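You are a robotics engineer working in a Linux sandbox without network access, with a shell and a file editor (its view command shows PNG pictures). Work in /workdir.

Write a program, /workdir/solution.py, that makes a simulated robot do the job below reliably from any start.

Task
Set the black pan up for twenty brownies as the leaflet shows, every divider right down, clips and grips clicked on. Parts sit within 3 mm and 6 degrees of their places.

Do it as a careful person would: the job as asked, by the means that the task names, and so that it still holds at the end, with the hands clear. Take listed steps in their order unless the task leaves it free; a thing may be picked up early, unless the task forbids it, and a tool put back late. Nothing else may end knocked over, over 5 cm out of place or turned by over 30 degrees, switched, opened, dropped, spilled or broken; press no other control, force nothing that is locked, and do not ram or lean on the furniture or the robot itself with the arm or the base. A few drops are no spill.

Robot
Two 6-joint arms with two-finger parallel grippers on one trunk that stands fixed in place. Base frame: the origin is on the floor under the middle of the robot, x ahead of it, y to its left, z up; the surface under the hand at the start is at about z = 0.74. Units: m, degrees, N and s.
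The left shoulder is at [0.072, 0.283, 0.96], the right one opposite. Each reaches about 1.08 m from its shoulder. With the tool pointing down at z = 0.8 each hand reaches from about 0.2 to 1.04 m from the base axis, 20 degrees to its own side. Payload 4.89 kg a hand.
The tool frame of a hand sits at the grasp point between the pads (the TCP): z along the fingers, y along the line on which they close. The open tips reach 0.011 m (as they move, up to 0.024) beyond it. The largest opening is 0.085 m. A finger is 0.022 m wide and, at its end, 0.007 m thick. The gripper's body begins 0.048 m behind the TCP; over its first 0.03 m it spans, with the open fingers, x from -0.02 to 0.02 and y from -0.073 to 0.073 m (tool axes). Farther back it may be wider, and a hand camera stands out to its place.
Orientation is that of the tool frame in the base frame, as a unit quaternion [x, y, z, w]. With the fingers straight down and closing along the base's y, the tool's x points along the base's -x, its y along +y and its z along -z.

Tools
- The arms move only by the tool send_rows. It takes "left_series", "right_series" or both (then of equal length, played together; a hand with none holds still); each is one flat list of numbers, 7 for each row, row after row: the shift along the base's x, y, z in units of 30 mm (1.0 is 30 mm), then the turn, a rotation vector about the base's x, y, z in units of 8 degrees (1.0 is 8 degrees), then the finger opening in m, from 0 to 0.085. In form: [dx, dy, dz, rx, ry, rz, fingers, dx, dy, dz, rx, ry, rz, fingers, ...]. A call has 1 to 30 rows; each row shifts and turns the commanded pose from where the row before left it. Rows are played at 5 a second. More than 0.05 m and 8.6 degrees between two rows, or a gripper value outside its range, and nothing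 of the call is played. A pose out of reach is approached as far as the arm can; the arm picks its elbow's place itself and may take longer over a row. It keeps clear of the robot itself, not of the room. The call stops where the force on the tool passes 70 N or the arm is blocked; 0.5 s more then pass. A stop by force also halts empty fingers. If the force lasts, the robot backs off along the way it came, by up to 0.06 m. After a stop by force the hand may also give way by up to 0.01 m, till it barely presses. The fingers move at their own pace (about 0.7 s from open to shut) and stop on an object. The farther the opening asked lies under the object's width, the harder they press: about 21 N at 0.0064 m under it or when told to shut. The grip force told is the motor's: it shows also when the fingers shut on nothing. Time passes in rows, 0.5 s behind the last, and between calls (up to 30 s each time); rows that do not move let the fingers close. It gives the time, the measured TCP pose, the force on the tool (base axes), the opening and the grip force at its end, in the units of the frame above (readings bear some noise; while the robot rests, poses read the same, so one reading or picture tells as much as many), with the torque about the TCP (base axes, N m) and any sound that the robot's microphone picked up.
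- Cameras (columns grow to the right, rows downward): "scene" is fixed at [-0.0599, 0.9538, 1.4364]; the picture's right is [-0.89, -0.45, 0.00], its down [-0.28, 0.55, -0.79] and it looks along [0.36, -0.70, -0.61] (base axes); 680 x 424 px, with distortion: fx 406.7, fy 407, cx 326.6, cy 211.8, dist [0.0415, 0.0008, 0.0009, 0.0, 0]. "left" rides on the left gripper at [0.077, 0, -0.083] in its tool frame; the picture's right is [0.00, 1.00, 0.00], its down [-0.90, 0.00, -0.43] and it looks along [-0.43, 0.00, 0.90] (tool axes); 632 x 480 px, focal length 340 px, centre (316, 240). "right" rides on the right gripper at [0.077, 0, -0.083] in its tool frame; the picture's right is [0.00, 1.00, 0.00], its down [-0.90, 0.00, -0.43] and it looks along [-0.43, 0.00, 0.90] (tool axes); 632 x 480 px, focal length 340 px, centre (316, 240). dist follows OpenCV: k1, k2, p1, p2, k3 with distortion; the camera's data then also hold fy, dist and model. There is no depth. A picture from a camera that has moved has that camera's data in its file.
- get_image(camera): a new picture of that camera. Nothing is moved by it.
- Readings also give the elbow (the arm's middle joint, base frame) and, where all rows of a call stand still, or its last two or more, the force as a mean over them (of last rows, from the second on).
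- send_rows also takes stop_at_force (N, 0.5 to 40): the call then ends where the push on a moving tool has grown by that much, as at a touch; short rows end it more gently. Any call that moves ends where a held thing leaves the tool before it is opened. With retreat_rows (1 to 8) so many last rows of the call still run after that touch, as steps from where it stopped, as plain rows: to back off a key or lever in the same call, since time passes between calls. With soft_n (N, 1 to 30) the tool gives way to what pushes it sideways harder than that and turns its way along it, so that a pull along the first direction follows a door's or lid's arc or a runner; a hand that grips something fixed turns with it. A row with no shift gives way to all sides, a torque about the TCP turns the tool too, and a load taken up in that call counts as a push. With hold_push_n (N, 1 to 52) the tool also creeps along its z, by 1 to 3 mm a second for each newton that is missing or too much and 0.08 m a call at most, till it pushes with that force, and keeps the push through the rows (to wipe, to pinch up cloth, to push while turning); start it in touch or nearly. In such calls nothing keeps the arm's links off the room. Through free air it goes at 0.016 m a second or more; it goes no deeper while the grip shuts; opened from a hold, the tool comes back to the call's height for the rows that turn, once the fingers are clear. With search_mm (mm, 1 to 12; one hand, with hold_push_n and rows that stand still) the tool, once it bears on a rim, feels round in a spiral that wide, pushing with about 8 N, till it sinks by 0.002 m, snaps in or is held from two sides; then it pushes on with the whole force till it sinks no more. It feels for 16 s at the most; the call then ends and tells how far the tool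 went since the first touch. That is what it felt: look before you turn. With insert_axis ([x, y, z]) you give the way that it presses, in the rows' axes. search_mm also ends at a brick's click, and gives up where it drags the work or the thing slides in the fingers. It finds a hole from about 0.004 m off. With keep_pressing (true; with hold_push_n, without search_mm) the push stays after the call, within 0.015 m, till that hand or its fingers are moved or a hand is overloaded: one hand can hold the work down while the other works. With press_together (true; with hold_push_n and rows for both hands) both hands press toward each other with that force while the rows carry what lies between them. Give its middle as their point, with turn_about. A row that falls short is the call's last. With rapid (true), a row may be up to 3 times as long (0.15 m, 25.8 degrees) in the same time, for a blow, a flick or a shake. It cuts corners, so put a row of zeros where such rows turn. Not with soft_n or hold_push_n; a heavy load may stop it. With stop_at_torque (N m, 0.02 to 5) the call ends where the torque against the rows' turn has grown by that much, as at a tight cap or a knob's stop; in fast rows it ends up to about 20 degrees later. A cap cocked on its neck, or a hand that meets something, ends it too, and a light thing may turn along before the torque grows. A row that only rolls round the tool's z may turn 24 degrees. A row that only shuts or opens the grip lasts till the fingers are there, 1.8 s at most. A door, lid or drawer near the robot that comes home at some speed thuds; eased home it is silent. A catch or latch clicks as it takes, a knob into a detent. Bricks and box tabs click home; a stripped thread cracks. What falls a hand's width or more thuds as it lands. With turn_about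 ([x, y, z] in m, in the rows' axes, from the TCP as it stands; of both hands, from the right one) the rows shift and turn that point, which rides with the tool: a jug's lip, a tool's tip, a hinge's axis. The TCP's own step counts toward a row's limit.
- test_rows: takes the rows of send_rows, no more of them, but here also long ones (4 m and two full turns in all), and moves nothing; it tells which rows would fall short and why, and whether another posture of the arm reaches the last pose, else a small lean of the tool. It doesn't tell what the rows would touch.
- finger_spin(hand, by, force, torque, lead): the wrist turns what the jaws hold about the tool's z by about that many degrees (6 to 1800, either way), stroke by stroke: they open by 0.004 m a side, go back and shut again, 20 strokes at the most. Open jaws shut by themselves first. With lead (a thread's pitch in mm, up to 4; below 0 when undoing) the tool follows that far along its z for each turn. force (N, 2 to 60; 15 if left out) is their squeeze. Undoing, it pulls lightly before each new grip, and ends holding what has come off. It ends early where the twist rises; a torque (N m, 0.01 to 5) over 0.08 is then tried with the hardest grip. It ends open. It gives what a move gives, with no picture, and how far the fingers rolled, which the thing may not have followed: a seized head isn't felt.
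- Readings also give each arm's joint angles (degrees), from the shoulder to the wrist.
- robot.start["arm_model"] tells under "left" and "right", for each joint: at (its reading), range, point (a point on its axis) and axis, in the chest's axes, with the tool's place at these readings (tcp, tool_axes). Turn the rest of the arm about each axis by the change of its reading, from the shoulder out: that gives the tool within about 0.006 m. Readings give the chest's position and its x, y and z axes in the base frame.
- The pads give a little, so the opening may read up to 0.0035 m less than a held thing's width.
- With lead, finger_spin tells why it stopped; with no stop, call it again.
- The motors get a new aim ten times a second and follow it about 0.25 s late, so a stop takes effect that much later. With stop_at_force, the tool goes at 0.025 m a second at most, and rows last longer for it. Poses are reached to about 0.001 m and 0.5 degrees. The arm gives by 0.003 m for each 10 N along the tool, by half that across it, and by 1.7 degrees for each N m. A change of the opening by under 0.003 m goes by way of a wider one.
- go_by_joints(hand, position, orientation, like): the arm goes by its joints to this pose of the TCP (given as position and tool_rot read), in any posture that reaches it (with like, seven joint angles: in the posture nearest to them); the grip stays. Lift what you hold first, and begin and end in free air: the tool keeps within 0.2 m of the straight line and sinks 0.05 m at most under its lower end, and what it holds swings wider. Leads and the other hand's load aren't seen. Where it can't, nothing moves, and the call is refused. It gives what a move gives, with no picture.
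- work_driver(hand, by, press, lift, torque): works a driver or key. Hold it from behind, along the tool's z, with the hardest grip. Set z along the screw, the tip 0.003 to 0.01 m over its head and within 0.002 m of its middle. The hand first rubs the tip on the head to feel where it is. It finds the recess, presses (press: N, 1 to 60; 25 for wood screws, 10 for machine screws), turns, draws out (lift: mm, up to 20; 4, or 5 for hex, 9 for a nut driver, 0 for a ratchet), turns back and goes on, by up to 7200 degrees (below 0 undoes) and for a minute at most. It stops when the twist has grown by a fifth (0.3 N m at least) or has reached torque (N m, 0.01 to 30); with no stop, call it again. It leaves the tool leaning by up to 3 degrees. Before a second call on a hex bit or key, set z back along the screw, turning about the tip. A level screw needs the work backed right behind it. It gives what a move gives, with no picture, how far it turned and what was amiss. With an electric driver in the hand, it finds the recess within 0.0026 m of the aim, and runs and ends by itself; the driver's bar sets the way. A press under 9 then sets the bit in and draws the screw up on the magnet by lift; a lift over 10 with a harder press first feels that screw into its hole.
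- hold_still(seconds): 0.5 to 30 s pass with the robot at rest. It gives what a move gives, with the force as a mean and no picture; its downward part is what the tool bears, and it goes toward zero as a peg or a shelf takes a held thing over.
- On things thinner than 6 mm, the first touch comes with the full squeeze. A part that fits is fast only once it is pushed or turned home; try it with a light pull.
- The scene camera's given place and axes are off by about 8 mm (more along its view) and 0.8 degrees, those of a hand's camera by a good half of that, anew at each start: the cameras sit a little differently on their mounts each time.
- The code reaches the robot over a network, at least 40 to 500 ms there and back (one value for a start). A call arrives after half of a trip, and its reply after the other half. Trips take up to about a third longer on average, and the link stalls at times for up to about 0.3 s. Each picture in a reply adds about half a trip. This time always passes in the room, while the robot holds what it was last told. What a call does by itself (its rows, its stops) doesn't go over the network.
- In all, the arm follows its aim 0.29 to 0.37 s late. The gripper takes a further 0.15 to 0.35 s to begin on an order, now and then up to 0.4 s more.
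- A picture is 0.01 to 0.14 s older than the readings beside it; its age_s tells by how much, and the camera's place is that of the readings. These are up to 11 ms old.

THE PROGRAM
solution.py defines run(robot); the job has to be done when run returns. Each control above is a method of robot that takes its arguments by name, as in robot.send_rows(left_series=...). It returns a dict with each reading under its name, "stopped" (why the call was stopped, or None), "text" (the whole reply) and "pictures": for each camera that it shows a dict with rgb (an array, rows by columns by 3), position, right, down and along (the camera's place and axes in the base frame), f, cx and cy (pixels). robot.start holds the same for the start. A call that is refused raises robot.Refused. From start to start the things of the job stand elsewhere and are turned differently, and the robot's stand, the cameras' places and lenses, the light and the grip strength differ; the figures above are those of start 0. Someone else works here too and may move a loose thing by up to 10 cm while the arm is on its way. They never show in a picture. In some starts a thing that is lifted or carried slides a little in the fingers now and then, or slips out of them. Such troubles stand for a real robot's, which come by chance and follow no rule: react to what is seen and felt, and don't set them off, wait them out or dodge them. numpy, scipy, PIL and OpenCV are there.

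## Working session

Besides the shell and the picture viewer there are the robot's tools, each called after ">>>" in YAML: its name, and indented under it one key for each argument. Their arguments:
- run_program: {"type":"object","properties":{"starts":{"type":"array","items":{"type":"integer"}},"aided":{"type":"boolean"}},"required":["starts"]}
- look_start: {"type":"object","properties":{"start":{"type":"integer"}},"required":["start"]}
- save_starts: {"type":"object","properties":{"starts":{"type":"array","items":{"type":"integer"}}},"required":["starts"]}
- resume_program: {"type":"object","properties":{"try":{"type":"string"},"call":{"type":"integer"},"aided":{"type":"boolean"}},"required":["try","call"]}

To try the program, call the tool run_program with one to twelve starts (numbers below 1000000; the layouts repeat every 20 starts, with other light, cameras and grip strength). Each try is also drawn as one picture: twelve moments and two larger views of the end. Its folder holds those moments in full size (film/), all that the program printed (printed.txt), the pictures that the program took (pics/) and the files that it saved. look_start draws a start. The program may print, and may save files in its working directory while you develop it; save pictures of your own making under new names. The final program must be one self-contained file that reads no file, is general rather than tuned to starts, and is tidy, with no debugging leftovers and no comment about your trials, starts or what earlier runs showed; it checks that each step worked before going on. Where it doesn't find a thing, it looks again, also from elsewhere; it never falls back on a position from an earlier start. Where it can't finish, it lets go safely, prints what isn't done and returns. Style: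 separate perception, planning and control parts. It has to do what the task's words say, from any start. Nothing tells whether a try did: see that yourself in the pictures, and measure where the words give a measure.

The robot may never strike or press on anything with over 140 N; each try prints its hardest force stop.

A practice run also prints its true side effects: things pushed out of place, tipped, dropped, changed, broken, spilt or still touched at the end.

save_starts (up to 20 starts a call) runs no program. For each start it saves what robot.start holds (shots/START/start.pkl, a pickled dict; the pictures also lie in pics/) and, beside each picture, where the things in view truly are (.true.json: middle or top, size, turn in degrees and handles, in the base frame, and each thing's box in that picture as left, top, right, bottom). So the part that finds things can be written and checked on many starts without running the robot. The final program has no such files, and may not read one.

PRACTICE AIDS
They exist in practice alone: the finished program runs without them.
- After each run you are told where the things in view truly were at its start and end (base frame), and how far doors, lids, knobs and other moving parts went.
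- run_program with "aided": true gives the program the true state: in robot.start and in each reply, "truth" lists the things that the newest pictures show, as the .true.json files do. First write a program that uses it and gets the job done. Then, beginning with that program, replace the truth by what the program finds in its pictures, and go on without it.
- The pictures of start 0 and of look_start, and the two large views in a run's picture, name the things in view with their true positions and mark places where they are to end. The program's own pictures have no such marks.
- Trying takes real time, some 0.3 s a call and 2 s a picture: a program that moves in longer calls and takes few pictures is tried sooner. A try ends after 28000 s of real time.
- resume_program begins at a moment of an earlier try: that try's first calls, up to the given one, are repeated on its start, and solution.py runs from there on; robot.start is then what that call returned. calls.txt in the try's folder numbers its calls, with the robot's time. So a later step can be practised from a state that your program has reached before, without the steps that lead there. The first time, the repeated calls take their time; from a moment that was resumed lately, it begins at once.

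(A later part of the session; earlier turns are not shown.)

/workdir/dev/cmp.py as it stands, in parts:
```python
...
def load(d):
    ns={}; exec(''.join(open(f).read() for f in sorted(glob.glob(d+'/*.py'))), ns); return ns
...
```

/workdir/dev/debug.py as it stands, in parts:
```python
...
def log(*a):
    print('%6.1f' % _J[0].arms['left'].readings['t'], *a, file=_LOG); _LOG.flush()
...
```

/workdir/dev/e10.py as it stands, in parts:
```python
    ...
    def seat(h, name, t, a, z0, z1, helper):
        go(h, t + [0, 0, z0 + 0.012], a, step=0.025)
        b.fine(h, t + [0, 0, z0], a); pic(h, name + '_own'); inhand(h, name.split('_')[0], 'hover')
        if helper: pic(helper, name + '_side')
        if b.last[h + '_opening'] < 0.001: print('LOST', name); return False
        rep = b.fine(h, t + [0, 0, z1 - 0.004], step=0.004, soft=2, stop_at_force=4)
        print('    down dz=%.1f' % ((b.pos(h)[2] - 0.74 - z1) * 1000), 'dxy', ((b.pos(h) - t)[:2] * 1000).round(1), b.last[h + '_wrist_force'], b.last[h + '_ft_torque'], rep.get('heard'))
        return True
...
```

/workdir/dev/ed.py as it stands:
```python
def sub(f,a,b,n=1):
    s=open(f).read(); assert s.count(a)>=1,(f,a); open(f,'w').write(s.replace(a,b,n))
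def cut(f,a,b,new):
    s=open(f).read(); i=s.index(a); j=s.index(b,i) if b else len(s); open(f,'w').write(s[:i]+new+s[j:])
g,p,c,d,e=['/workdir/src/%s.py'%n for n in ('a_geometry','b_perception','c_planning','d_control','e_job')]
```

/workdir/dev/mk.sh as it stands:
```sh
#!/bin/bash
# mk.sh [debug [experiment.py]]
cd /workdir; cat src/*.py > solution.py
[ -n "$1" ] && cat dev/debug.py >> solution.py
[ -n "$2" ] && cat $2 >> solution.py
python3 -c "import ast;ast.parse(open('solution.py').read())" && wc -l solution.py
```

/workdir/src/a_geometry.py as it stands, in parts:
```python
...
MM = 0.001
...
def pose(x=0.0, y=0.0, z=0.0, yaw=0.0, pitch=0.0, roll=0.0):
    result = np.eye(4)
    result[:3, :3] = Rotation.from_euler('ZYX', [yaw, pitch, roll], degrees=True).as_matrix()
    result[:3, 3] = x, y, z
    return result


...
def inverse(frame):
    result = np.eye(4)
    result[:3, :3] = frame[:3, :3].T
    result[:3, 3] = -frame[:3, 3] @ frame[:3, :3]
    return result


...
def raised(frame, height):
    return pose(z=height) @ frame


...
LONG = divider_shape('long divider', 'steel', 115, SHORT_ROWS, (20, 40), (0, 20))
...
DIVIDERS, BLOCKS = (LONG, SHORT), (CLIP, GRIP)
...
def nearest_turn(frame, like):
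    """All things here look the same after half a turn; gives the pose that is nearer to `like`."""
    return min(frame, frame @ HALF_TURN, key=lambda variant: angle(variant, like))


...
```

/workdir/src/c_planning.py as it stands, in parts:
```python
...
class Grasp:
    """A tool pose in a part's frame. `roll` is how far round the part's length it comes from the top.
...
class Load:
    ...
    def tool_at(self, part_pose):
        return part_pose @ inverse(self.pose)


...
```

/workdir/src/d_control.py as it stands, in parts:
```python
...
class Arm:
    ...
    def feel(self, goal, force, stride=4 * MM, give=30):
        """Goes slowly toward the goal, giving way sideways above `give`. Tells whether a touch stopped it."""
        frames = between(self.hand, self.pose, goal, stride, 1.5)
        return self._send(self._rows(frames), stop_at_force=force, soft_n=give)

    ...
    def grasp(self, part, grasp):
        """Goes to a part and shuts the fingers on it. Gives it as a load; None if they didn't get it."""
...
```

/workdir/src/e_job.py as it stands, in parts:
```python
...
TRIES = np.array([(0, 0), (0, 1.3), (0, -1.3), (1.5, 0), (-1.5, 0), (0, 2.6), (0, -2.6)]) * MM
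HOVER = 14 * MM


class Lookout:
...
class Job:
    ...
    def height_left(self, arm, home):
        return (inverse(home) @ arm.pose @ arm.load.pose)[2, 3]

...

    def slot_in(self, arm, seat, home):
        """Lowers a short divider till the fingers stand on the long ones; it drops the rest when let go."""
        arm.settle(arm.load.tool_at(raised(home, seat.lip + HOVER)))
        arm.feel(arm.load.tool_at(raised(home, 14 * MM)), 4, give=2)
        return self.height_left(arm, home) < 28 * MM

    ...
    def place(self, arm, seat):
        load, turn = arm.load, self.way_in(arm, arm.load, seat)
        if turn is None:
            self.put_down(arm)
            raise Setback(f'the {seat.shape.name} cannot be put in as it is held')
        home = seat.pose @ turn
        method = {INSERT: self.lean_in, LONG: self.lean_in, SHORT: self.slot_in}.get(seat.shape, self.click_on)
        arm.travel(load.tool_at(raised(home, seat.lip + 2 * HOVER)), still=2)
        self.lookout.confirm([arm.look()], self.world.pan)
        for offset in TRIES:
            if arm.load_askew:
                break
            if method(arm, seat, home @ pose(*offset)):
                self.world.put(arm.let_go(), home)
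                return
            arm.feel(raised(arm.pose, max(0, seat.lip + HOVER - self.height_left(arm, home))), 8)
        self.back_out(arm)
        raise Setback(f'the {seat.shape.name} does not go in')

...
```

>>> run_program:
  starts: [100,101,102,103,104,105]

```text
start 100: the program ran to its end; ended at 703 s after 433 calls; force stops 0; side effects: none; picture: runs/035_start100/film.png
truly, at the start (base frame, m): square-cornered baking pan middle [0.481, 0.126, 0.768], turned -94.0 degrees; lifting insert middle [0.419, 0.584, 0.78], turned 31.0 degrees; long divider middle [0.437, -0.198, 0.768], turned -77.0 degrees; long divider middle [0.469, -0.19, 0.768], turned -77.0 degrees; long divider middle [0.501, -0.183, 0.768], turned -77.0 degrees; short divider middle [0.309, -0.229, 0.768], turned -77.0 degrees; short divider middle [0.341, -0.221, 0.768], turned -77.0 degrees; short divider middle [0.373, -0.213, 0.768], turned -77.0 degrees; short divider middle [0.405, -0.206, 0.768], turned -77.0 degrees; rim clip middle [0.288, 0.225, 0.748], turned -68.0 degrees; handle grip middle [0.318, 0.314, 0.749], turned 180.0 degrees; rim clip middle [0.316, 0.146, 0.748], turned -156.0 degrees; handle grip middle [0.307, -0.037, 0.749], turned -134.0 degrees; leaflet middle [0.736, 0.079, 0.873], turned -92.0 degrees; strip holder middle [0.405, -0.206, 0.751], turned -77.0 degrees
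truly, at the end (base frame, m): square-cornered baking pan middle [0.481, 0.126, 0.768], turned -94.0 degrees; lifting insert middle [0.481, 0.124, 0.787], turned -94.0 degrees; long divider middle [0.435, 0.127, 0.77], turned -94.0 degrees; long divider middle [0.481, 0.125, 0.77], turned -94.0 degrees; long divider middle [0.526, 0.121, 0.77], turned -94.0 degrees; short divider middle [0.476, 0.055, 0.77], turned -4.0 degrees; short divider middle [0.479, 0.101, 0.77], turned -4.0 degrees; short divider middle [0.482, 0.147, 0.77], turned -4.0 degrees; short divider middle [0.486, 0.193, 0.77], turned -4.0 degrees; rim clip middle [0.577, 0.119, 0.799], turned -94.0 degrees; handle grip middle [0.492, 0.278, 0.797], turned 86.0 degrees; rim clip middle [0.385, 0.133, 0.799], turned -94.0 degrees; handle grip middle [0.47, -0.027, 0.797], turned -94.0 degrees
Setback: the rim clip is not where it was
The pan is set up.

start 101: the program ran to its end; ended at 804 s after 477 calls; force stops 0; side effects: none; picture: runs/035_start101/film.png
truly, at the start (base frame, m): square-cornered baking pan middle [0.466, 0.176, 0.768], turned -94.0 degrees; lifting insert middle [0.487, 0.583, 0.78], turned -36.0 degrees; long divider middle [0.533, -0.164, 0.768], turned -107.0 degrees; long divider middle [0.565, -0.173, 0.768], turned -107.0 degrees; long divider middle [0.596, -0.183, 0.768], turned -107.0 degrees; short divider middle [0.407, -0.126, 0.768], turned -107.0 degrees; short divider middle [0.438, -0.136, 0.768], turned -107.0 degrees; short divider middle [0.47, -0.145, 0.768], turned -107.0 degrees; short divider middle [0.502, -0.154, 0.768], turned -107.0 degrees; rim clip middle [0.271, 0.245, 0.748], turned -180.0 degrees; handle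 grip middle [0.285, 0.324, 0.749], turned -151.0 degrees; rim clip middle [0.224, 0.107, 0.748], turned 126.0 degrees; handle grip middle [0.253, 0.009, 0.749], turned 92.0 degrees; leaflet middle [0.734, 0.207, 0.873], turned -87.0 degrees; strip holder middle [0.502, -0.154, 0.751], turned -107.0 degrees
truly, at the end (base frame, m): square-cornered baking pan middle [0.466, 0.176, 0.768], turned -94.0 degrees; lifting insert middle [0.466, 0.177, 0.787], turned -94.0 degrees; long divider middle [0.42, 0.181, 0.77], turned -94.0 degrees; long divider middle [0.466, 0.178, 0.77], turned -94.0 degrees; long divider middle [0.512, 0.174, 0.77], turned -94.0 degrees; short divider middle [0.461, 0.109, 0.77], turned 175.0 degrees; short divider middle [0.464, 0.155, 0.77], turned 176.0 degrees; short divider middle [0.468, 0.201, 0.77], turned 175.0 degrees; short divider middle [0.471, 0.246, 0.77], turned 175.0 degrees; rim clip middle [0.37, 0.183, 0.799], turned 86.0 degrees; handle grip middle [0.477, 0.328, 0.797], turned -94.0 degrees; rim clip middle [0.562, 0.169, 0.799], turned 86.0 degrees; handle grip middle [0.455, 0.024, 0.797], turned 86.0 degrees
Setback: the insert slipped out of the fingers
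Setback: the insert has to be taken afresh
The pan is set up.

start 102: the program ran to its end; ended at 746 s after 407 calls; force stops 0; side effects: none; picture: runs/035_start102/film.png
truly, at the start (base frame, m): square-cornered baking pan middle [0.467, 0.15, 0.768], turned -95.0 degrees; lifting insert middle [0.464, 0.493, 0.78], turned 80.0 degrees; long divider middle [0.465, -0.218, 0.768], turned -111.0 degrees; long divider middle [0.495, -0.23, 0.768], turned -111.0 degrees; long divider middle [0.526, -0.242, 0.768], turned -111.0 degrees; short divider middle [0.341, -0.171, 0.768], turned -111.0 degrees; short divider middle [0.372, -0.183, 0.768], turned -111.0 degrees; short divider middle [0.403, -0.194, 0.768], turned -111.0 degrees; short divider middle [0.434, -0.206, 0.768], turned -111.0 degrees; rim clip middle [0.263, 0.217, 0.748], turned -179.0 degrees; handle grip middle [0.29, 0.354, 0.749], turned -16.0 degrees; rim clip middle [0.245, 0.165, 0.748], turned -18.0 degrees; handle grip middle [0.259, 0.043, 0.749], turned 160.0 degrees; strip holder middle [0.434, -0.206, 0.751], turned -111.0 degrees; leaflet middle [0.732, 0.064, 0.873], turned -82.0 degrees
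truly, at the end (base frame, m): square-cornered baking pan middle [0.467, 0.15, 0.768], turned -95.0 degrees; lifting insert middle [0.467, 0.152, 0.787], turned 85.0 degrees; long divider middle [0.421, 0.156, 0.77], turned -95.0 degrees; long divider middle [0.467, 0.151, 0.77], turned -95.0 degrees; long divider middle [0.513, 0.147, 0.77], turned -95.0 degrees; short divider middle [0.465, 0.129, 0.77], turned 175.0 degrees; short divider middle [0.461, 0.083, 0.77], turned 175.0 degrees; short divider middle [0.47, 0.174, 0.77], turned 175.0 degrees; short divider middle [0.473, 0.22, 0.77], turned 175.0 degrees; rim clip middle [0.371, 0.159, 0.799], turned 85.0 degrees; handle grip middle [0.481, 0.302, 0.797], turned -95.0 degrees; rim clip middle [0.562, 0.141, 0.799], turned -95.0 degrees; handle grip middle [0.453, -0.001, 0.797], turned -96.0 degrees
The pan is set up.

start 103: the program ran to its end; ended at 633 s after 412 calls; force stops 0; side effects: none; picture: runs/035_start103/film.png
truly, at the start (base frame, m): square-cornered baking pan middle [0.543, 0.162, 0.768], turned -89.0 degrees; lifting insert middle [0.505, 0.515, 0.78], turned 34.0 degrees; long divider middle [0.426, -0.18, 0.768], turned -71.0 degrees; long divider middle [0.457, -0.169, 0.768], turned -71.0 degrees; long divider middle [0.488, -0.158, 0.768], turned -71.0 degrees; short divider middle [0.301, -0.222, 0.768], turned -71.0 degrees; short divider middle [0.332, -0.211, 0.768], turned -71.0 degrees; short divider middle [0.363, -0.201, 0.768], turned -71.0 degrees; short divider middle [0.395, -0.19, 0.768], turned -71.0 degrees; rim clip middle [0.399, 0.113, 0.748], turned 57.0 degrees; handle grip middle [0.318, 0.319, 0.749], turned 88.0 degrees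; rim clip middle [0.28, 0.165, 0.748], turned -81.0 degrees; handle grip middle [0.354, -0.008, 0.749], turned -79.0 degrees; leaflet middle [0.803, 0.127, 0.873], turned -90.0 degrees; strip holder middle [0.395, -0.19, 0.751], turned -71.0 degrees
truly, at the end (base frame, m): square-cornered baking pan middle [0.543, 0.161, 0.768], turned -89.0 degrees; lifting insert middle [0.541, 0.16, 0.787], turned 91.0 degrees; long divider middle [0.588, 0.161, 0.77], turned -89.0 degrees; long divider middle [0.541, 0.16, 0.77], turned -89.0 degrees; long divider middle [0.495, 0.159, 0.77], turned -89.0 degrees; short divider middle [0.54, 0.229, 0.77], turned 1.0 degrees; short divider middle [0.541, 0.183, 0.77], turned 1.0 degrees; short divider middle [0.542, 0.137, 0.77], turned 1.0 degrees; short divider middle [0.543, 0.091, 0.77], turned 1.0 degrees; rim clip middle [0.447, 0.16, 0.799], turned 91.0 degrees; handle grip middle [0.541, 0.314, 0.797], turned 90.0 degrees; rim clip middle [0.639, 0.163, 0.799], turned -90.0 degrees; handle grip middle [0.545, 0.009, 0.797], turned -89.0 degrees
The pan is set up.

start 104: the program ran to its end; ended at 673 s after 424 calls; force stops 0; side effects: none; picture: runs/035_start104/film.png
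truly, at the start (base frame, m): square-cornered baking pan middle [0.59, 0.146, 0.768], turned -95.0 degrees; lifting insert middle [0.577, 0.445, 0.78], turned 173.0 degrees; long divider middle [0.588, -0.231, 0.768], turned -102.0 degrees; long divider middle [0.621, -0.238, 0.768], turned -102.0 degrees; long divider middle [0.653, -0.245, 0.768], turned -102.0 degrees; short divider middle [0.459, -0.202, 0.768], turned -102.0 degrees; short divider middle [0.492, -0.209, 0.768], turned -102.0 degrees; short divider middle [0.524, -0.216, 0.768], turned -102.0 degrees; short divider middle [0.556, -0.224, 0.768], turned -102.0 degrees; rim clip middle [0.368, 0.081, 0.748], turned -2.0 degrees; handle grip middle [0.348, 0.307, 0.749], turned -86.0 degrees; rim clip middle [0.422, -0.005, 0.748], turned -112.0 degrees; handle grip middle [0.355, -0.078, 0.749], turned 10.0 degrees; strip holder middle [0.556, -0.224, 0.751], turned -102.0 degrees; leaflet middle [0.848, 0.118, 0.873], turned -90.0 degrees
truly, at the end (base frame, m): square-cornered baking pan middle [0.59, 0.146, 0.768], turned -95.0 degrees; lifting insert middle [0.589, 0.148, 0.787], turned 85.0 degrees; long divider middle [0.544, 0.152, 0.77], turned -95.0 degrees; long divider middle [0.59, 0.148, 0.77], turned -95.0 degrees; long divider middle [0.635, 0.143, 0.77], turned -95.0 degrees; short divider middle [0.592, 0.17, 0.77], turned 174.0 degrees; short divider middle [0.588, 0.125, 0.77], turned 174.0 degrees; short divider middle [0.584, 0.08, 0.77], turned 174.0 degrees; short divider middle [0.596, 0.216, 0.77], turned 174.0 degrees; rim clip middle [0.494, 0.155, 0.799], turned -95.0 degrees; handle grip middle [0.604, 0.298, 0.797], turned -95.0 degrees; rim clip middle [0.685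, 0.137, 0.799], turned -95.0 degrees; handle grip middle [0.576, -0.006, 0.797], turned -95.0 degrees
The pan is set up.

start 105: the program ran to its end; ended at 627 s after 408 calls; force stops 0; side effects: none; picture: runs/035_start105/film.png
truly, at the start (base frame, m): square-cornered baking pan middle [0.446, 0.125, 0.768], turned -93.0 degrees; lifting insert middle [0.449, 0.552, 0.78], turned 104.0 degrees; long divider middle [0.362, -0.202, 0.768], turned -88.0 degrees; long divider middle [0.395, -0.2, 0.768], turned -88.0 degrees; long divider middle [0.428, -0.199, 0.768], turned -88.0 degrees; short divider middle [0.23, -0.207, 0.768], turned -88.0 degrees; short divider middle [0.263, -0.206, 0.768], turned -88.0 degrees; short divider middle [0.296, -0.204, 0.768], turned -88.0 degrees; short divider middle [0.329, -0.203, 0.768], turned -88.0 degrees; rim clip middle [0.283, 0.193, 0.748], turned -77.0 degrees; handle grip middle [0.371, 0.378, 0.749], turned -101.0 degrees; rim clip middle [0.274, 0.077, 0.748], turned -139.0 degrees; handle grip middle [0.266, -0.06, 0.749], turned -100.0 degrees; leaflet middle [0.744, 0.053, 0.873], turned -95.0 degrees
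truly, at the end (base frame, m): square-cornered baking pan middle [0.446, 0.125, 0.768], turned -93.0 degrees; lifting insert middle [0.447, 0.127, 0.787], turned 87.0 degrees; long divider middle [0.493, 0.124, 0.77], turned -93.0 degrees; long divider middle [0.447, 0.127, 0.77], turned -93.0 degrees; long divider middle [0.401, 0.129, 0.77], turned -93.0 degrees; short divider middle [0.451, 0.196, 0.77], turned 177.0 degrees; short divider middle [0.449, 0.15, 0.77], turned 177.0 degrees; short divider middle [0.446, 0.104, 0.77], turned 177.0 degrees; short divider middle [0.443, 0.058, 0.77], turned 177.0 degrees; rim clip middle [0.35, 0.131, 0.799], turned -93.0 degrees; handle grip middle [0.455, 0.277, 0.797], turned -94.0 degrees; rim clip middle [0.542, 0.12, 0.799], turned -93.0 degrees; handle grip middle [0.437, -0.027, 0.797], turned -93.0 degrees
The pan is set up.
```

```bash
cd /workdir && cp solution.py dev/sol_035.py && ls runs/035_start101 && cat > dev/tol.py <<'E'
import pickle,glob,sys,numpy as np
np.set_printoptions(precision=1,suppress=True,linewidth=200)
for d in sorted(sum((glob.glob('/workdir/runs/%s*'%a) for a in sys.argv[1:]),[])):
    fs=sorted(glob.glob(d+'/[0-9][0-9][0-9].pkl'))
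    if not fs: continue
    T=pickle.load(open(fs[-1],'rb'))['truth']
    if not T: continue
    pan=[t for t in T if 'pan' in t['name']][0]; a=np.radians(pan['yaw']); R=np.array([[np.cos(a),np.sin(a)],[-np.sin(a),np.cos(a)]])
    loc=lambda t:R@(np.array(t['centre'])-pan['centre'])[:2]*1000
    P={'insert':[(0,0)],'long':[(0,y) for y in(-46,0,46)],'short':[(x,0) for x in(-69,-23,23,69)],'clip':[(0,96.2),(0,-96.2)],'grip':[(152.4,0),(-152.4,0)]}
    print(d.split('/')[-1],end=' ')
    for k,v in P.items():
        E=[min((loc(t)-q for q in v),key=np.linalg.norm) for t in T if k in t['name'] and 'holder' not in t['name']]
        print(k,' '.join('%.1f,%.1f'%tuple(x) for x in E),end=' | ')
    print()
E
python3 dev/tol.py 034 030; python3 -c "
import pickle,glob
print(pickle.load(open(sorted(glob.glob('/workdir/runs/034_start41/*.pkl'))[-1],'rb'))['truth'][:3])"
```

```text
calls.txt
film
film.png
pics
printed.txt
solution.py
030_start22 insert -2.1,0.8 | long -3.1,0.6 -3.1,0.7 -1.1,1.1 | short -2.0,0.8 -1.7,-0.1 -2.2,0.8 -2.4,1.8 | clip -0.6,-0.2 -0.3,-0.9 | grip -0.2,0.7 -0.7,-1.8 | 
030_start30 insert -238.5,9.7 | long 616.9,140.6 611.7,173.5 606.6,206.3 | short 567.4,56.2 562.3,89.1 557.1,121.9 553.0,153.8 | clip 204.4,1.3 312.7,-34.0 | grip 14.0,-47.9 379.1,-62.5 | 
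030_start31 insert -1.0,0.0 | long -0.8,0.0 0.0,0.0 -0.2,-1.0 | short -1.0,-0.6 -1.0,-0.4 -1.0,-0.2 -0.0,0.2 | clip 0.7,-0.2 0.3,0.2 | grip 0.4,0.7 0.6,-0.7 | 
030_start32 insert 1.0,-0.0 | long 0.4,-0.0 1.0,-0.0 1.6,-0.0 | short 1.0,1.4 1.0,0.8 2.0,0.1 1.1,0.6 | clip -0.4,0.2 0.3,-1.2 | grip 0.3,0.3 0.6,-1.3 | 
030_start33 insert -1.0,1.0 | long -1.2,-0.0 -1.0,1.0 -0.8,1.0 | short -1.0,-0.2 -1.0,0.4 -1.0,0.2 -1.0,0.6 | clip 0.7,0.2 0.3,-0.2 | grip 0.4,-0.7 0.6,-0.3 | 
030_start34 insert -2.1,-1.9 | long -1.9,-1.8 -2.1,-1.9 -1.4,-2.0 | short -1.3,-2.1 -2.1,-1.2 -2.1,-1.5 -2.0,-1.7 | clip 0.3,-0.1 -0.4,-0.9 | grip -0.1,-1.4 -0.0,0.4 | 
034_start25 insert -0.9,-1.1 | long -1.4,-1.0 -1.9,-1.1 -2.5,-1.2 | short -2.1,-0.7 -3.0,-0.4 -1.9,-1.9 -1.8,-1.5 | clip -1.0,0.0 1.0,-1.0 | grip 0.1,1.0 -0.1,-2.0 | 
034_start28 insert -1.8,1.3 | long -2.5,2.0 -1.9,1.8 -1.7,2.3 | short -2.5,2.2 -2.0,1.9 -2.5,1.8 -2.9,1.7 | clip -1.0,0.2 0.0,-0.0 | grip -0.3,0.9 -0.5,0.2 | 
034_start29 insert -0.9,-1.1 | long -1.3,-0.7 -0.9,-1.1 -0.4,-1.5 | short -0.3,-0.4 -0.7,-0.9 -1.0,-1.4 -1.4,-1.8 | clip 1.5,-0.5 -0.3,-0.3 | grip 0.1,-1.2 -0.1,1.2 | 
034_start35 insert -2.0,-0.3 | long -2.6,0.2 -1.0,-0.1 -2.4,0.1 | short -1.3,-0.6 -1.8,-0.0 -2.2,-0.5 -1.7,0.2 | clip -0.6,0.2 -0.3,-0.3 | grip -0.1,-0.2 -0.8,-0.9 | 
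034_start39 insert -2.0,-0.4 | long -1.7,-0.5 -2.0,-1.3 -1.0,-0.2 | short -1.2,-0.4 -1.3,-0.7 -2.4,-1.1 -1.5,-1.1 | clip -1.7,0.1 0.7,-0.3 | grip -0.6,0.8 -0.4,-1.0 | 
034_start41 insert -1.0,-0.1 | long -1.8,-0.2 -1.9,-1.1 -2.1,-1.0 | short -1.7,-1.3 -0.8,-1.5 -2.0,-0.7 -1.2,0.1 | clip -0.4,0.9 0.3,0.1 | grip -0.1,1.4 -0.0,-0.4 | 
[{'name': 'square-cornered baking pan', 'centre': [0.466, 0.176, 0.768], 'size': [0.327, 0.195, 0.057], 'yaw': -94.0, 'tilt': 0, 'foot_top_z': [0.74, 0.797]}, {'name': 'lifting insert', 'centre': [0.466, 0.177, 0.787], 'size': [0.238, 0.186, 0.08], 'yaw': -94.0, 'tilt': 0, 'foot_top_z': [0.747, 0.827]}, {'name': 'long divider', 'centre': [0.42, 0.181, 0.77], 'size': [0.23, 0.002, 0.04], 'yaw': -94.0, 'tilt': 0, 'foot_top_z': [0.75, 0.79]}]
```

View /workdir/runs/035_start101/film.png

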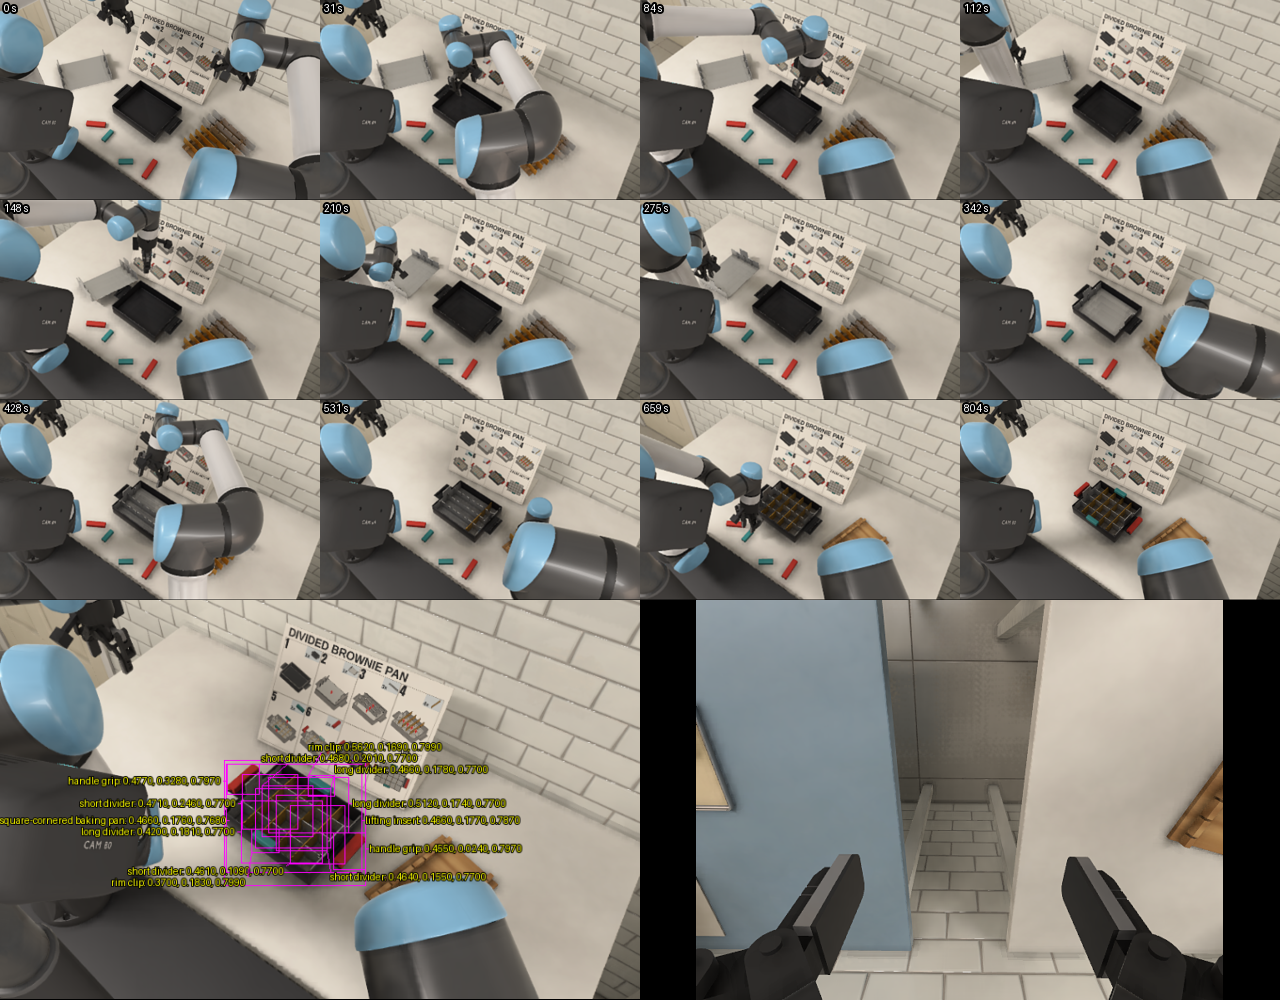

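```bash
cd /workdir && cat > dev/tol2.py <<'E'
import pickle,glob,sys,numpy as np
for d in sorted(sum((glob.glob('/workdir/runs/%s*'%a) for a in sys.argv[1:]),[])):
    print(d.split('/')[-1]); last=None
    for f in sorted(glob.glob(d+'/[0-9][0-9][0-9].pkl')):
        k=pickle.load(open(f,'rb')); T=k['truth']; W=k['world']
        if W[2][3]!=0: continue
        b=(np.linalg.inv(W[0][1])@W[2][1])[:2,3]*1000
        pan=[t for t in T if 'pan' in t['name']]; ins=[t for t in T if 'insert' in t['name']]
        if not pan or not ins: continue
        R=W[0][1][:2,:2].T
        tr=R@(np.array(ins[0]['centre'])-pan[0]['centre'])[:2]*1000
        n=sum(w[3] in(0,2) for w in W)
        if n!=last and last is not None or f==sorted(glob.glob(d+'/[0-9][0-9][0-9].pkl'))[-1]: print('  %d:%.1f,%.1f (%.1f,%.1f)'%(n,*b,*tr),end='')
        last=n
    print()
E
python3 dev/tol2.py 034 030; grep -n -A22 "== fill insert" runs/034_start35/log.txt | cut -c1-190; grep -m1 -A26 "== fill long" runs/034_start35/log.txt | cut -c1-190
```

```text
030_start22
  2:-1.1,0.5 (2.0,0.2)  3:1.1,0.0 (2.0,0.2)  4:1.3,-0.2 (2.1,-0.8)  5:1.3,-0.7 (2.1,-0.8)  6:1.3,-0.6 (2.1,-0.8)  7:1.3,-0.7 (2.1,-0.8)  8:1.3,-0.6 (2.1,-0.8)  9:1.3,-0.7 (2.1,-0.8)  10:1.3,-0.5 (2.1,-0.8)  11:1.4,-0.6 (2.1,-0.8)  12:1.3,-0.6 (2.1,-0.8)  12:1.4,-0.6 (2.1,-0.8)
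030_start30

030_start31
  2:-1.2,-0.2 (1.0,-0.0)  3:0.9,0.3 (1.0,-0.0)  4:1.4,-0.2 (1.0,-0.0)  5:1.4,0.1 (1.0,-0.0)  6:1.4,-0.1 (1.0,-0.0)  7:1.3,-0.2 (1.0,-0.0)  8:1.3,-0.2 (1.0,-0.0)  9:1.3,-0.2 (1.0,-0.0)  10:1.3,-0.1 (1.0,-0.0)  11:1.2,-0.0 (1.0,-0.0)  12:1.3,-0.2 (1.0,-0.0)  12:1.3,-0.1 (1.0,-0.0)
030_start32
  2:-1.3,0.4 (-1.0,1.0)  3:-1.2,0.3 (-2.0,0.1)  4:-1.3,0.3 (-1.0,0.0)  5:-1.2,-0.2 (-1.0,0.0)  6:-1.2,-0.2 (-1.0,0.0)  7:-1.2,-0.2 (-1.0,0.0)  8:-1.2,-0.2 (-1.0,0.0)  9:-1.2,-0.3 (-1.0,0.0)  10:-1.3,-0.5 (-1.0,0.0)  11:-1.3,-0.2 (-1.0,0.0)  12:-1.3,-0.3 (-1.0,0.0)  12:-1.2,-0.2 (-1.0,0.0)
030_start33
  2:-1.2,0.0 (1.0,0.0)  3:0.2,-0.0 (1.0,0.0)  4:0.2,-0.3 (1.0,-1.0)  5:0.8,-0.6 (1.0,-1.0)  6:0.6,-0.6 (1.0,-1.0)  7:0.7,-0.7 (1.0,-1.0)  8:0.7,-0.6 (1.0,-1.0)  9:0.8,-0.6 (1.0,-1.0)  10:1.1,-0.8 (1.0,-1.0)  11:0.6,-0.6 (1.0,-1.0)  12:1.1,-0.8 (1.0,-1.0)  12:0.3,-0.6 (1.0,-1.0)
030_start34
  2:-1.2,1.2 (1.1,1.9)  3:-0.1,1.5 (2.1,1.8)  4:0.6,1.5 (2.1,1.8)  5:0.5,1.6 (2.1,1.8)  6:1.2,1.6 (2.1,1.8)  7:1.2,1.6 (2.1,1.8)  8:1.3,1.8 (2.1,1.9)  9:1.2,1.6 (2.1,1.8)  10:1.2,1.5 (2.1,1.8)  11:1.2,1.5 (2.1,1.8)  12:1.2,1.6 (2.1,1.8)  12:1.2,1.6 (2.1,1.8)
034_start25
  2:-1.0,0.8 (1.9,1.1)  3:1.2,1.0 (1.9,1.1)  4:1.4,0.4 (1.9,1.1)  5:1.4,0.5 (1.9,1.1)  6:1.4,0.6 (1.9,1.1)  7:1.3,0.6 (1.9,1.1)  8:1.4,0.6 (2.0,0.1)  9:1.4,0.6 (1.9,1.1)  10:1.4,0.6 (1.9,1.1)  11:1.3,0.7 (1.9,1.1)  12:1.2,0.6 (0.9,1.1)  12:1.1,0.6 (0.9,1.1)
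034_start28
  2:-0.2,-0.2 (1.8,-1.3)  3:0.9,-0.5 (1.8,-1.3)  4:0.8,-0.6 (1.8,-1.3)  5:0.8,-1.1 (1.8,-1.3)  6:0.9,-1.2 (1.8,-1.3)  7:1.0,-1.2 (1.8,-1.3)  8:0.8,-1.1 (1.8,-1.3)  9:0.7,-1.1 (1.8,-1.3)  10:1.1,-1.2 (1.8,-1.3)  11:1.1,-1.2 (1.8,-1.3)  12:0.9,-1.1 (1.8,-1.3)  12:0.8,-1.1 (1.8,-1.3)
034_start29
  2:-1.2,0.6 (0.9,1.1)  3:0.2,1.0 (0.9,1.1)  4:0.3,1.1 (0.9,1.1)  5:0.4,1.1 (0.9,1.1)  6:0.2,1.4 (0.9,1.1)  7:0.3,1.2 (0.9,1.1)  8:0.3,1.2 (0.9,1.1)  9:0.6,1.1 (1.0,0.1)  10:0.9,1.1 (1.0,0.1)  11:0.8,1.4 (0.9,1.1)  12:0.9,1.3 (0.9,1.1)  12:0.3,1.2 (0.9,1.1)
034_start35
  2:-1.0,0.6 (0.8,1.1)  3:0.7,0.4 (1.0,0.1)  4:1.0,0.1 (2.0,0.3)  5:1.3,-0.3 (2.0,0.3)  6:1.2,-0.3 (2.0,0.3)  7:1.2,-0.3 (2.0,0.3)  8:1.2,-0.3 (2.0,0.3)  9:1.3,-0.3 (2.0,0.3)  10:1.2,-0.2 (2.0,0.3)  11:1.2,-0.3 (2.0,0.3)  12:1.0,-0.2 (2.0,0.3)  12:1.3,-0.3 (2.0,0.3)
034_start39
  2:-1.2,1.1 (0.8,1.2)  3:0.1,1.0 (0.8,1.2)  4:1.1,0.8 (0.8,1.2)  5:1.2,0.6 (0.8,1.2)  6:1.3,0.6 (0.8,1.2)  7:1.3,0.6 (0.8,1.2)  8:1.2,0.6 (0.8,1.2)  9:1.3,0.6 (1.0,0.2)  10:0.4,0.3 (1.0,0.2)  11:0.4,0.4 (1.0,0.2)  12:0.2,0.4 (2.0,0.4)  12:0.9,0.4 (2.0,0.4)
034_start41
  2:-1.2,1.3 (1.0,0.1)  3:0.6,1.0 (1.0,0.1)  4:1.2,1.1 (1.0,0.1)  5:1.3,0.8 (1.0,0.1)  6:1.2,0.9 (1.0,0.1)  7:1.2,0.8 (1.0,0.1)  8:1.2,0.5 (1.0,0.1)  9:1.2,0.5 (1.0,0.1)  10:1.3,0.7 (1.0,0.1)  11:1.2,0.7 (1.0,0.1)  12:1.2,0.7 (1.0,0.1)  12:1.2,0.6 (1.0,0.1)
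21:  94.7 == fill insert [0. 0. 7.]
22-  94.7   choices 40 40 0.2s
23- 101.7  pick left insert [508.  540.4 780. ] roll 0 at [117.5   0.   70. ] open 21 att [ -0.   -0.   41.5 -51.9]
24- 104.0    pic 13 left
25- 104.0   correct insert True 0.95/269 [ 1.6  0.2  0.  -0.   0.  -0.3] err [ 0.1  0.  -0. ] yaw 0.3 tilt 0.0/0
26- 110.1     settle 3.5s [0.1 0.6 0.2 0.  0.3 0.2]
27- 112.7     feel 5 False [-0.1 -0.3  0.6 -0.2 -0.1  0.1] [-0.3, 0.0, -0.3] [0.02, -0.04, -0.01]
28- 114.3   held True 0.0028 23.7 [ 0.1  0.  -0.6  0.   0.1  0. ] [0.6, -0.1, 1.1]
29- 114.3    pic 14 left
30- 114.3   confirm insert 0.97/62 err [-0.1 -0.1 -0.5] yaw 0.2 tilt 0.2/0
31- 116.5     feel 15 False [-0.   0.3  0.  -0.7 -0.   0. ] [1.5, 1.1, -2.5] [0.33, -0.1, -0.01]
32- 123.5    pic 15 left
33- 123.5   confirm pan 0.98/87 err [-0.2  0.6  2.4] yaw -0.1 tilt 0.0/0
34- 127.6     settle 4.1s [-0.  -0.5  0.3 -0.4  0.  -0.1]
35- 131.3     feel 4 True [  0.    0.  -14.8  -0.4  -0.1  -0.1] [1.0, -0.7, -1.4] [0.34, -0.01, 0.05]
36- 131.3   gauge -0.06336510032833864 0.003
37- 136.4     settle 5.1s [-0.6  0.6  0.1 -0.  -0.1  0.3]
38- 139.2     feel 2 False [ 0.3 -0.9 -0.  -0.1  0.  -0.4] [0.2, -0.9, -3.7] [0.33, -0.02, -0.04]
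39- 140.6     feel 3 False [-0.2  0.2 -0.5  0.1 -0.  -0.1] [0.8, 0.2, -3.4] [0.31, -0.14, 0.16]
40- 142.2     feel 2 False [ 0.4 -0.7  0.3  0.  -0.2 -0.2] [0.7, -0.9, -2.4] [0.28, -0.14, 0.14]
41- 144.6     feel 2.2 True [ 1.1  4.   0.4 -0.1 -0.1  0.2] [0.2, -0.2, -3.4] [0.35, -0.06, 0.11]
42- 147.6     feel 3 False [ 0.  -0.1 -0.4  0.   0.2  0.2] [0.0, 0.4, -3.1] [0.35, -0.06, 0.01]
43- 150.7     feel 4 True [ 0.1  0.3 -8.5  0.   0.2  0.2] [-1.4, -0.6, -1.5] [0.35, -0.02, 0.01]
 155.8 == fill long divider [ 0. 46.  3.]
 155.8   choices 276 276 2.0s
 162.1  pick right long divider [ 467.4 -222.3  768. ] roll 0 at [-0.  0. 44.] open 20 att [-0.  -0.   8.7 53. ]
 165.9    pic 17 right
 165.9   correct holder True 1.00/174 [ 0.2 -0.  -0.   0.   0.  -0. ] err [ 0.5  0.5 -0. ] yaw -0.4 tilt 0.0/0
 169.8     settle 1.4s [-0.1  0.  -0.   0.1  0.1  0.1]
 172.4     feel 5 False [ 0.1 -0.4  0.1 -0.3 -0.3  0.1] [-0.2, 0.2, 0.6] [0.02, -0.02, 0.02]
 173.8   held True 0.0021 21.4 [-0.1  0.  -0.1  0.   0.3  0. ] [-0.8, -0.2, -1.3]
 173.8    pic 18 right
 173.8   confirm holder 0.96/24 err [ 0.5  0.5 -0. ] yaw -0.4 tilt 0.0/0
 176.1     feel 15 False [-0.  -0.1 -0.1  0.   0.   0. ] [-0.2, 0.3, -0.6] [0.04, 0.01, 0.01]
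 183.9    pic 19 right
 183.9   confirm pan 1.00/61 err [-0.2  0.1  2.4] yaw -0.1 tilt 0.0/0
 188.2     settle 4.3s [-0.3  0.8  0.2  0.1  0.1 -0.1]
 191.0     feel 2 False [-0.3 -0.1 -0.4  0.1  0.1 -0.1] [-0.7, -0.4, 0.1] [0.02, 0.0, 0.02]
 194.0     feel 2.2 True [ 2.7 -0.5  0.3 -0.2  0.3  0.2] [-0.9, -1.3, 0.2] [-0.01, 0.0, 0.01]
 196.0     feel 3 False [-0.3  0.1  0.1 -0.   0.   0.2] [0.2, -0.3, -1.1] [-0.01, -0.02, -0.02]
 198.7     feel 4 True [-0.1 -0.  -3.8 -0.   0.   0.1] [-0.5, 0.9, 2.0] [-0.06, 0.01, 0.01]
 198.7   lean_in True [ 3.3 -0.  -0.2  0.   0.  -0.1] 
 205.2     feel 6 True [-0.6  0.1 -3.6  0.4 -0.3  0.1] [-0.3, 0.5, 1.0] [0.01, -0.01, -0.01]
 206.4   press True
 210.3    pic 20 right
 210.3   correct pan True 1.00/215 [ 0.3  0.1 -0.   0.   0.  -0. ] err [-0.2  0.4  2.4] yaw -0.1 tilt 0.0/0
 210.3   correct insert True 1.00/204 [ 1.7 -0.2  0.   0.   0.  -0.2] err [0.5 0.2 0. ] yaw 0.5 tilt 0.0/0
 210.3   confirm long divider 0.89/179 err [0. 0. 0.] yaw -0.5 tilt 0.0/0
 210.3 == fill long divider [0. 0. 3.]
 210.3   choices 268 268 2.0s
```

```bash
cd /workdir && cat src/*.py > dev/cur.py; cat dev/slides.py; for r in 024 027 030 033 034; do python3 dev/slides.py $r; done 2>&1 | cut -c1-170 | head -70
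```

```text
import pickle,glob,sys,re,numpy as np,collections
sys.path.insert(0,'dev')
from cur import *
np.set_printoptions(precision=1,suppress=True,linewidth=200)
SH={s.name:s for s in (INSERT,LONG,SHORT,CLIP,GRIP)}
cnt=collections.Counter()
for pat in sys.argv[1:]:
  for run in sorted(glob.glob('runs/%s_*'%pat)):
    try: L=open(run+'/log.txt').read().split('\n')
    except: continue
    for i,l in enumerate(L):
        if 'slipped' in l and 'SETBACK' in l: print(run,l)
    for f in sorted(glob.glob(run+'/[0-9]*.pkl')):
        d=pickle.load(open(f,'rb'))
        if not d.get('truth') or d['opening']>0.03: continue
        for name,fr,lost,on in d['world']:
            if name in SH and fr is not None and not lost and on is None and fr[2,3]>0.77:
                m=apply(fr,SH[name].middle)
                if np.linalg.norm(m-d['tcp'])>0.14: continue
                T=[t for t in d['truth'] if name in t['name']]
                if not T: continue
                t=min(T,key=lambda t:np.linalg.norm(t['centre']-m)); e=(t['centre']-m)*1000
                cnt[name]+=1
                if np.linalg.norm(e)>3 or t['tilt']>2: print(f,name,'%.0f'%d['t'],'err',e@fr[:3,:3],'tilt',t['tilt'],'open %.1f'%(d['opening']*1000))
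print(cnt)
Counter({'insert': 2, 'rim clip': 2, 'handle grip': 2})
runs/027_start1  860.5 SETBACK in move the short divider slipped out of the fingers
runs/027_start2/056.pkl short divider 599 err [-2.8  0.3  8.2] tilt 6 open 1.8
runs/027_start9/070.pkl short divider 767 err [  0.1   0.  -14.5] tilt 0 open 2.0
runs/027_start9/104.pkl handle grip 1152 err [-0.3 -0.4  0.1] tilt 180 open 22.2
runs/027_start9/109.pkl handle grip 1264 err [-1.  -0.4 -0.3] tilt 180 open 22.3
runs/027_start9/114.pkl handle grip 1378 err [-0.5  0.1 -0.1] tilt 180 open 21.9
runs/027_start9/119.pkl handle grip 1487 err [-1.6  0.4  0.4] tilt 179 open 21.9
runs/027_start9/124.pkl handle grip 1603 err [-1.2  0.3 -0.3] tilt 179 open 22.1
Counter({'short divider': 15, 'long divider': 12, 'rim clip': 8, 'handle grip': 8, 'insert': 4})
runs/030_start22/023.pkl long divider 232 err [-0.2  0.1 -4.3] tilt 0 open 2.3
runs/030_start22/035.pkl short divider 380 err [ 0.2 -0.3 -4.6] tilt 0 open 1.9
runs/030_start30  178.3 SETBACK in move the insert slipped out of the fingers
runs/030_start30/015.pkl insert 124 err [ 12.1  -0.4 -41.2] tilt 14 open 5.1
Counter({'short divider': 20, 'long divider': 15, 'rim clip': 10, 'handle grip': 10, 'insert': 6})
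runs/033_start30/015.pkl insert 124 err [ 0.3 -0.6 -8.9] tilt 1 open 3.4
Counter({'insert': 6})
runs/034_start25  119.6 SETBACK in move the insert slipped out of the fingers
runs/034_start25/023.pkl insert 187 err [ 0.5  0.2 -7.4] tilt 1 open 3.1
runs/034_start25/027.pkl long divider 244 err [-0.1 -0.1 -5.5] tilt 1 open 2.0
runs/034_start41  803.7 SETBACK in move the handle grip slipped out of the fingers
runs/034_start41/015.pkl insert 135 err [ 0.3  0.9 -2.9] tilt 1 open 2.9
runs/034_start41/023.pkl long divider 252 err [-0.5 -0.6 -3.8] tilt 0 open 2.0
runs/034_start41/031.pkl short divider 364 err [ 0.2  0.2 -4.7] tilt 0 open 2.2
Counter({'short divider': 24, 'long divider': 18, 'handle grip': 13, 'rim clip': 12, 'insert': 6})
```

```bash
cd /workdir && python3 - <<'E'
exec(open('/workdir/dev/ed.py').read())
sub(e,"""    def slot_in(self, arm, seat, home):""","""    def centre_insert(self, arm, home):
        \"\"\"Draws the insert off the pan's wall to the middle, by means of a long divider that is held in its slots.\"\"\"
        insert = self.world.insert.pose
        centred = nearest_turn(self.seats[0].pose, insert) @ inverse(insert) @ home
        centred = raised(centred, self.height_left(arm, home) + 0.5 * MM)
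        side = np.sign((inverse(centred) @ arm.load.part.pose)[0, 3])
        for along in (-side * END_PLAY, 0):
            arm.feel(arm.load.tool_at(centred @ pose(along)), 5, stride=MM)

    def slot_in(self, arm, seat, home):""")
sub(e,"""            if method(arm, seat, home @ pose(*offset)):
""","""            if method(arm, seat, home @ pose(*offset)):
                if seat.shape is LONG:
                    self.centre_insert(arm, home @ pose(*offset))
""")
sub(e,"HOVER = 14 * MM\n","HOVER = 14 * MM\nEND_PLAY = 1 * MM\n")
E
cat dev/x_drop.py; cat dev/x_ins.py
```

```text
# injected drops in the real flow
_place0 = Job.place
_V = {}
def _place(self, arm, seat):
    i = self.seats.index(seat)
    if i not in _V: return _place0(self, arm, seat)
    share = _V.pop(i); load = arm.load; turn = self.way_in(arm, load, seat)
    goal = load.tool_at(raised(seat.pose @ turn, seat.lip + 0.018))
    way = [arm.pose] + route(self.world, arm.hand, arm.pose, goal, 0.002, load)
    frames = [arm.pose] + [f for a, b in zip(way, way[1:]) for f in between(arm.hand, a, b, 0.02)[1:] + [b]]
    k = max(2, int(share * len(frames))); frames = (frames + [goal] * 3)[:k + 4]
    rows = arm._rows(frames)
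    for r in rows[k:]: r[6] = load.grasp.width + 0.008
    arm.load = None; arm._send(rows); arm.asked = rows[-1][6]; arm.grip(arm.asked)
    self.world.put(load.part, arm.pose @ load.pose); load.part.lost = True
    log('DROP', load.part.shape.name, 'share %.2f' % share, load.part.middle * 1000)
    raise Setback('injected drop')
Job.place = _place
def experiment(job, robot):
    rng = np.random.default_rng(int(robot.start['pictures']['left']['rgb'].astype(np.int64).sum() % 100003))
    for i in [0, 1 + rng.integers(3), 4 + rng.integers(4), 8 + rng.integers(2), 10 + rng.integers(2)]: _V[int(i)] = rng.uniform(0.1, 0.95)
    job.run()

def experiment(job, robot):
    job.attempt(job.lookout.survey)
    globals()['ATTEMPTS'] = 5
    print(job.attempt(job.fill, job.seats[0], recover=job.recover))
```

```bash
cd /workdir && cat > dev/x_slide.py <<'E'

# blocks taken higher than believed, as after a slide
_pick1 = Job.pick
_SL = [5, 8, 5, 9]
def _pick(self, arm, part, grasp):
    if part.shape not in BLOCKS or not _SL or not grasp.fit_for_work: return _pick1(self, arm, part, grasp)
    s = _SL.pop(0) * MM
    high = Grasp(raised(grasp.frame, s), grasp.width, grasp.opening, grasp.roll, grasp.cost, grasp.grope)
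    _pick1(self, arm, part, high)
    arm.load.grasp = grasp; arm.load.pose = arm.load.pose @ pose(z=s)
    log('TRIAL slide', s)
Job.pick = _pick
E
dev/mk.sh d dev/x_slide.py
```

```text
1857 solution.py
```

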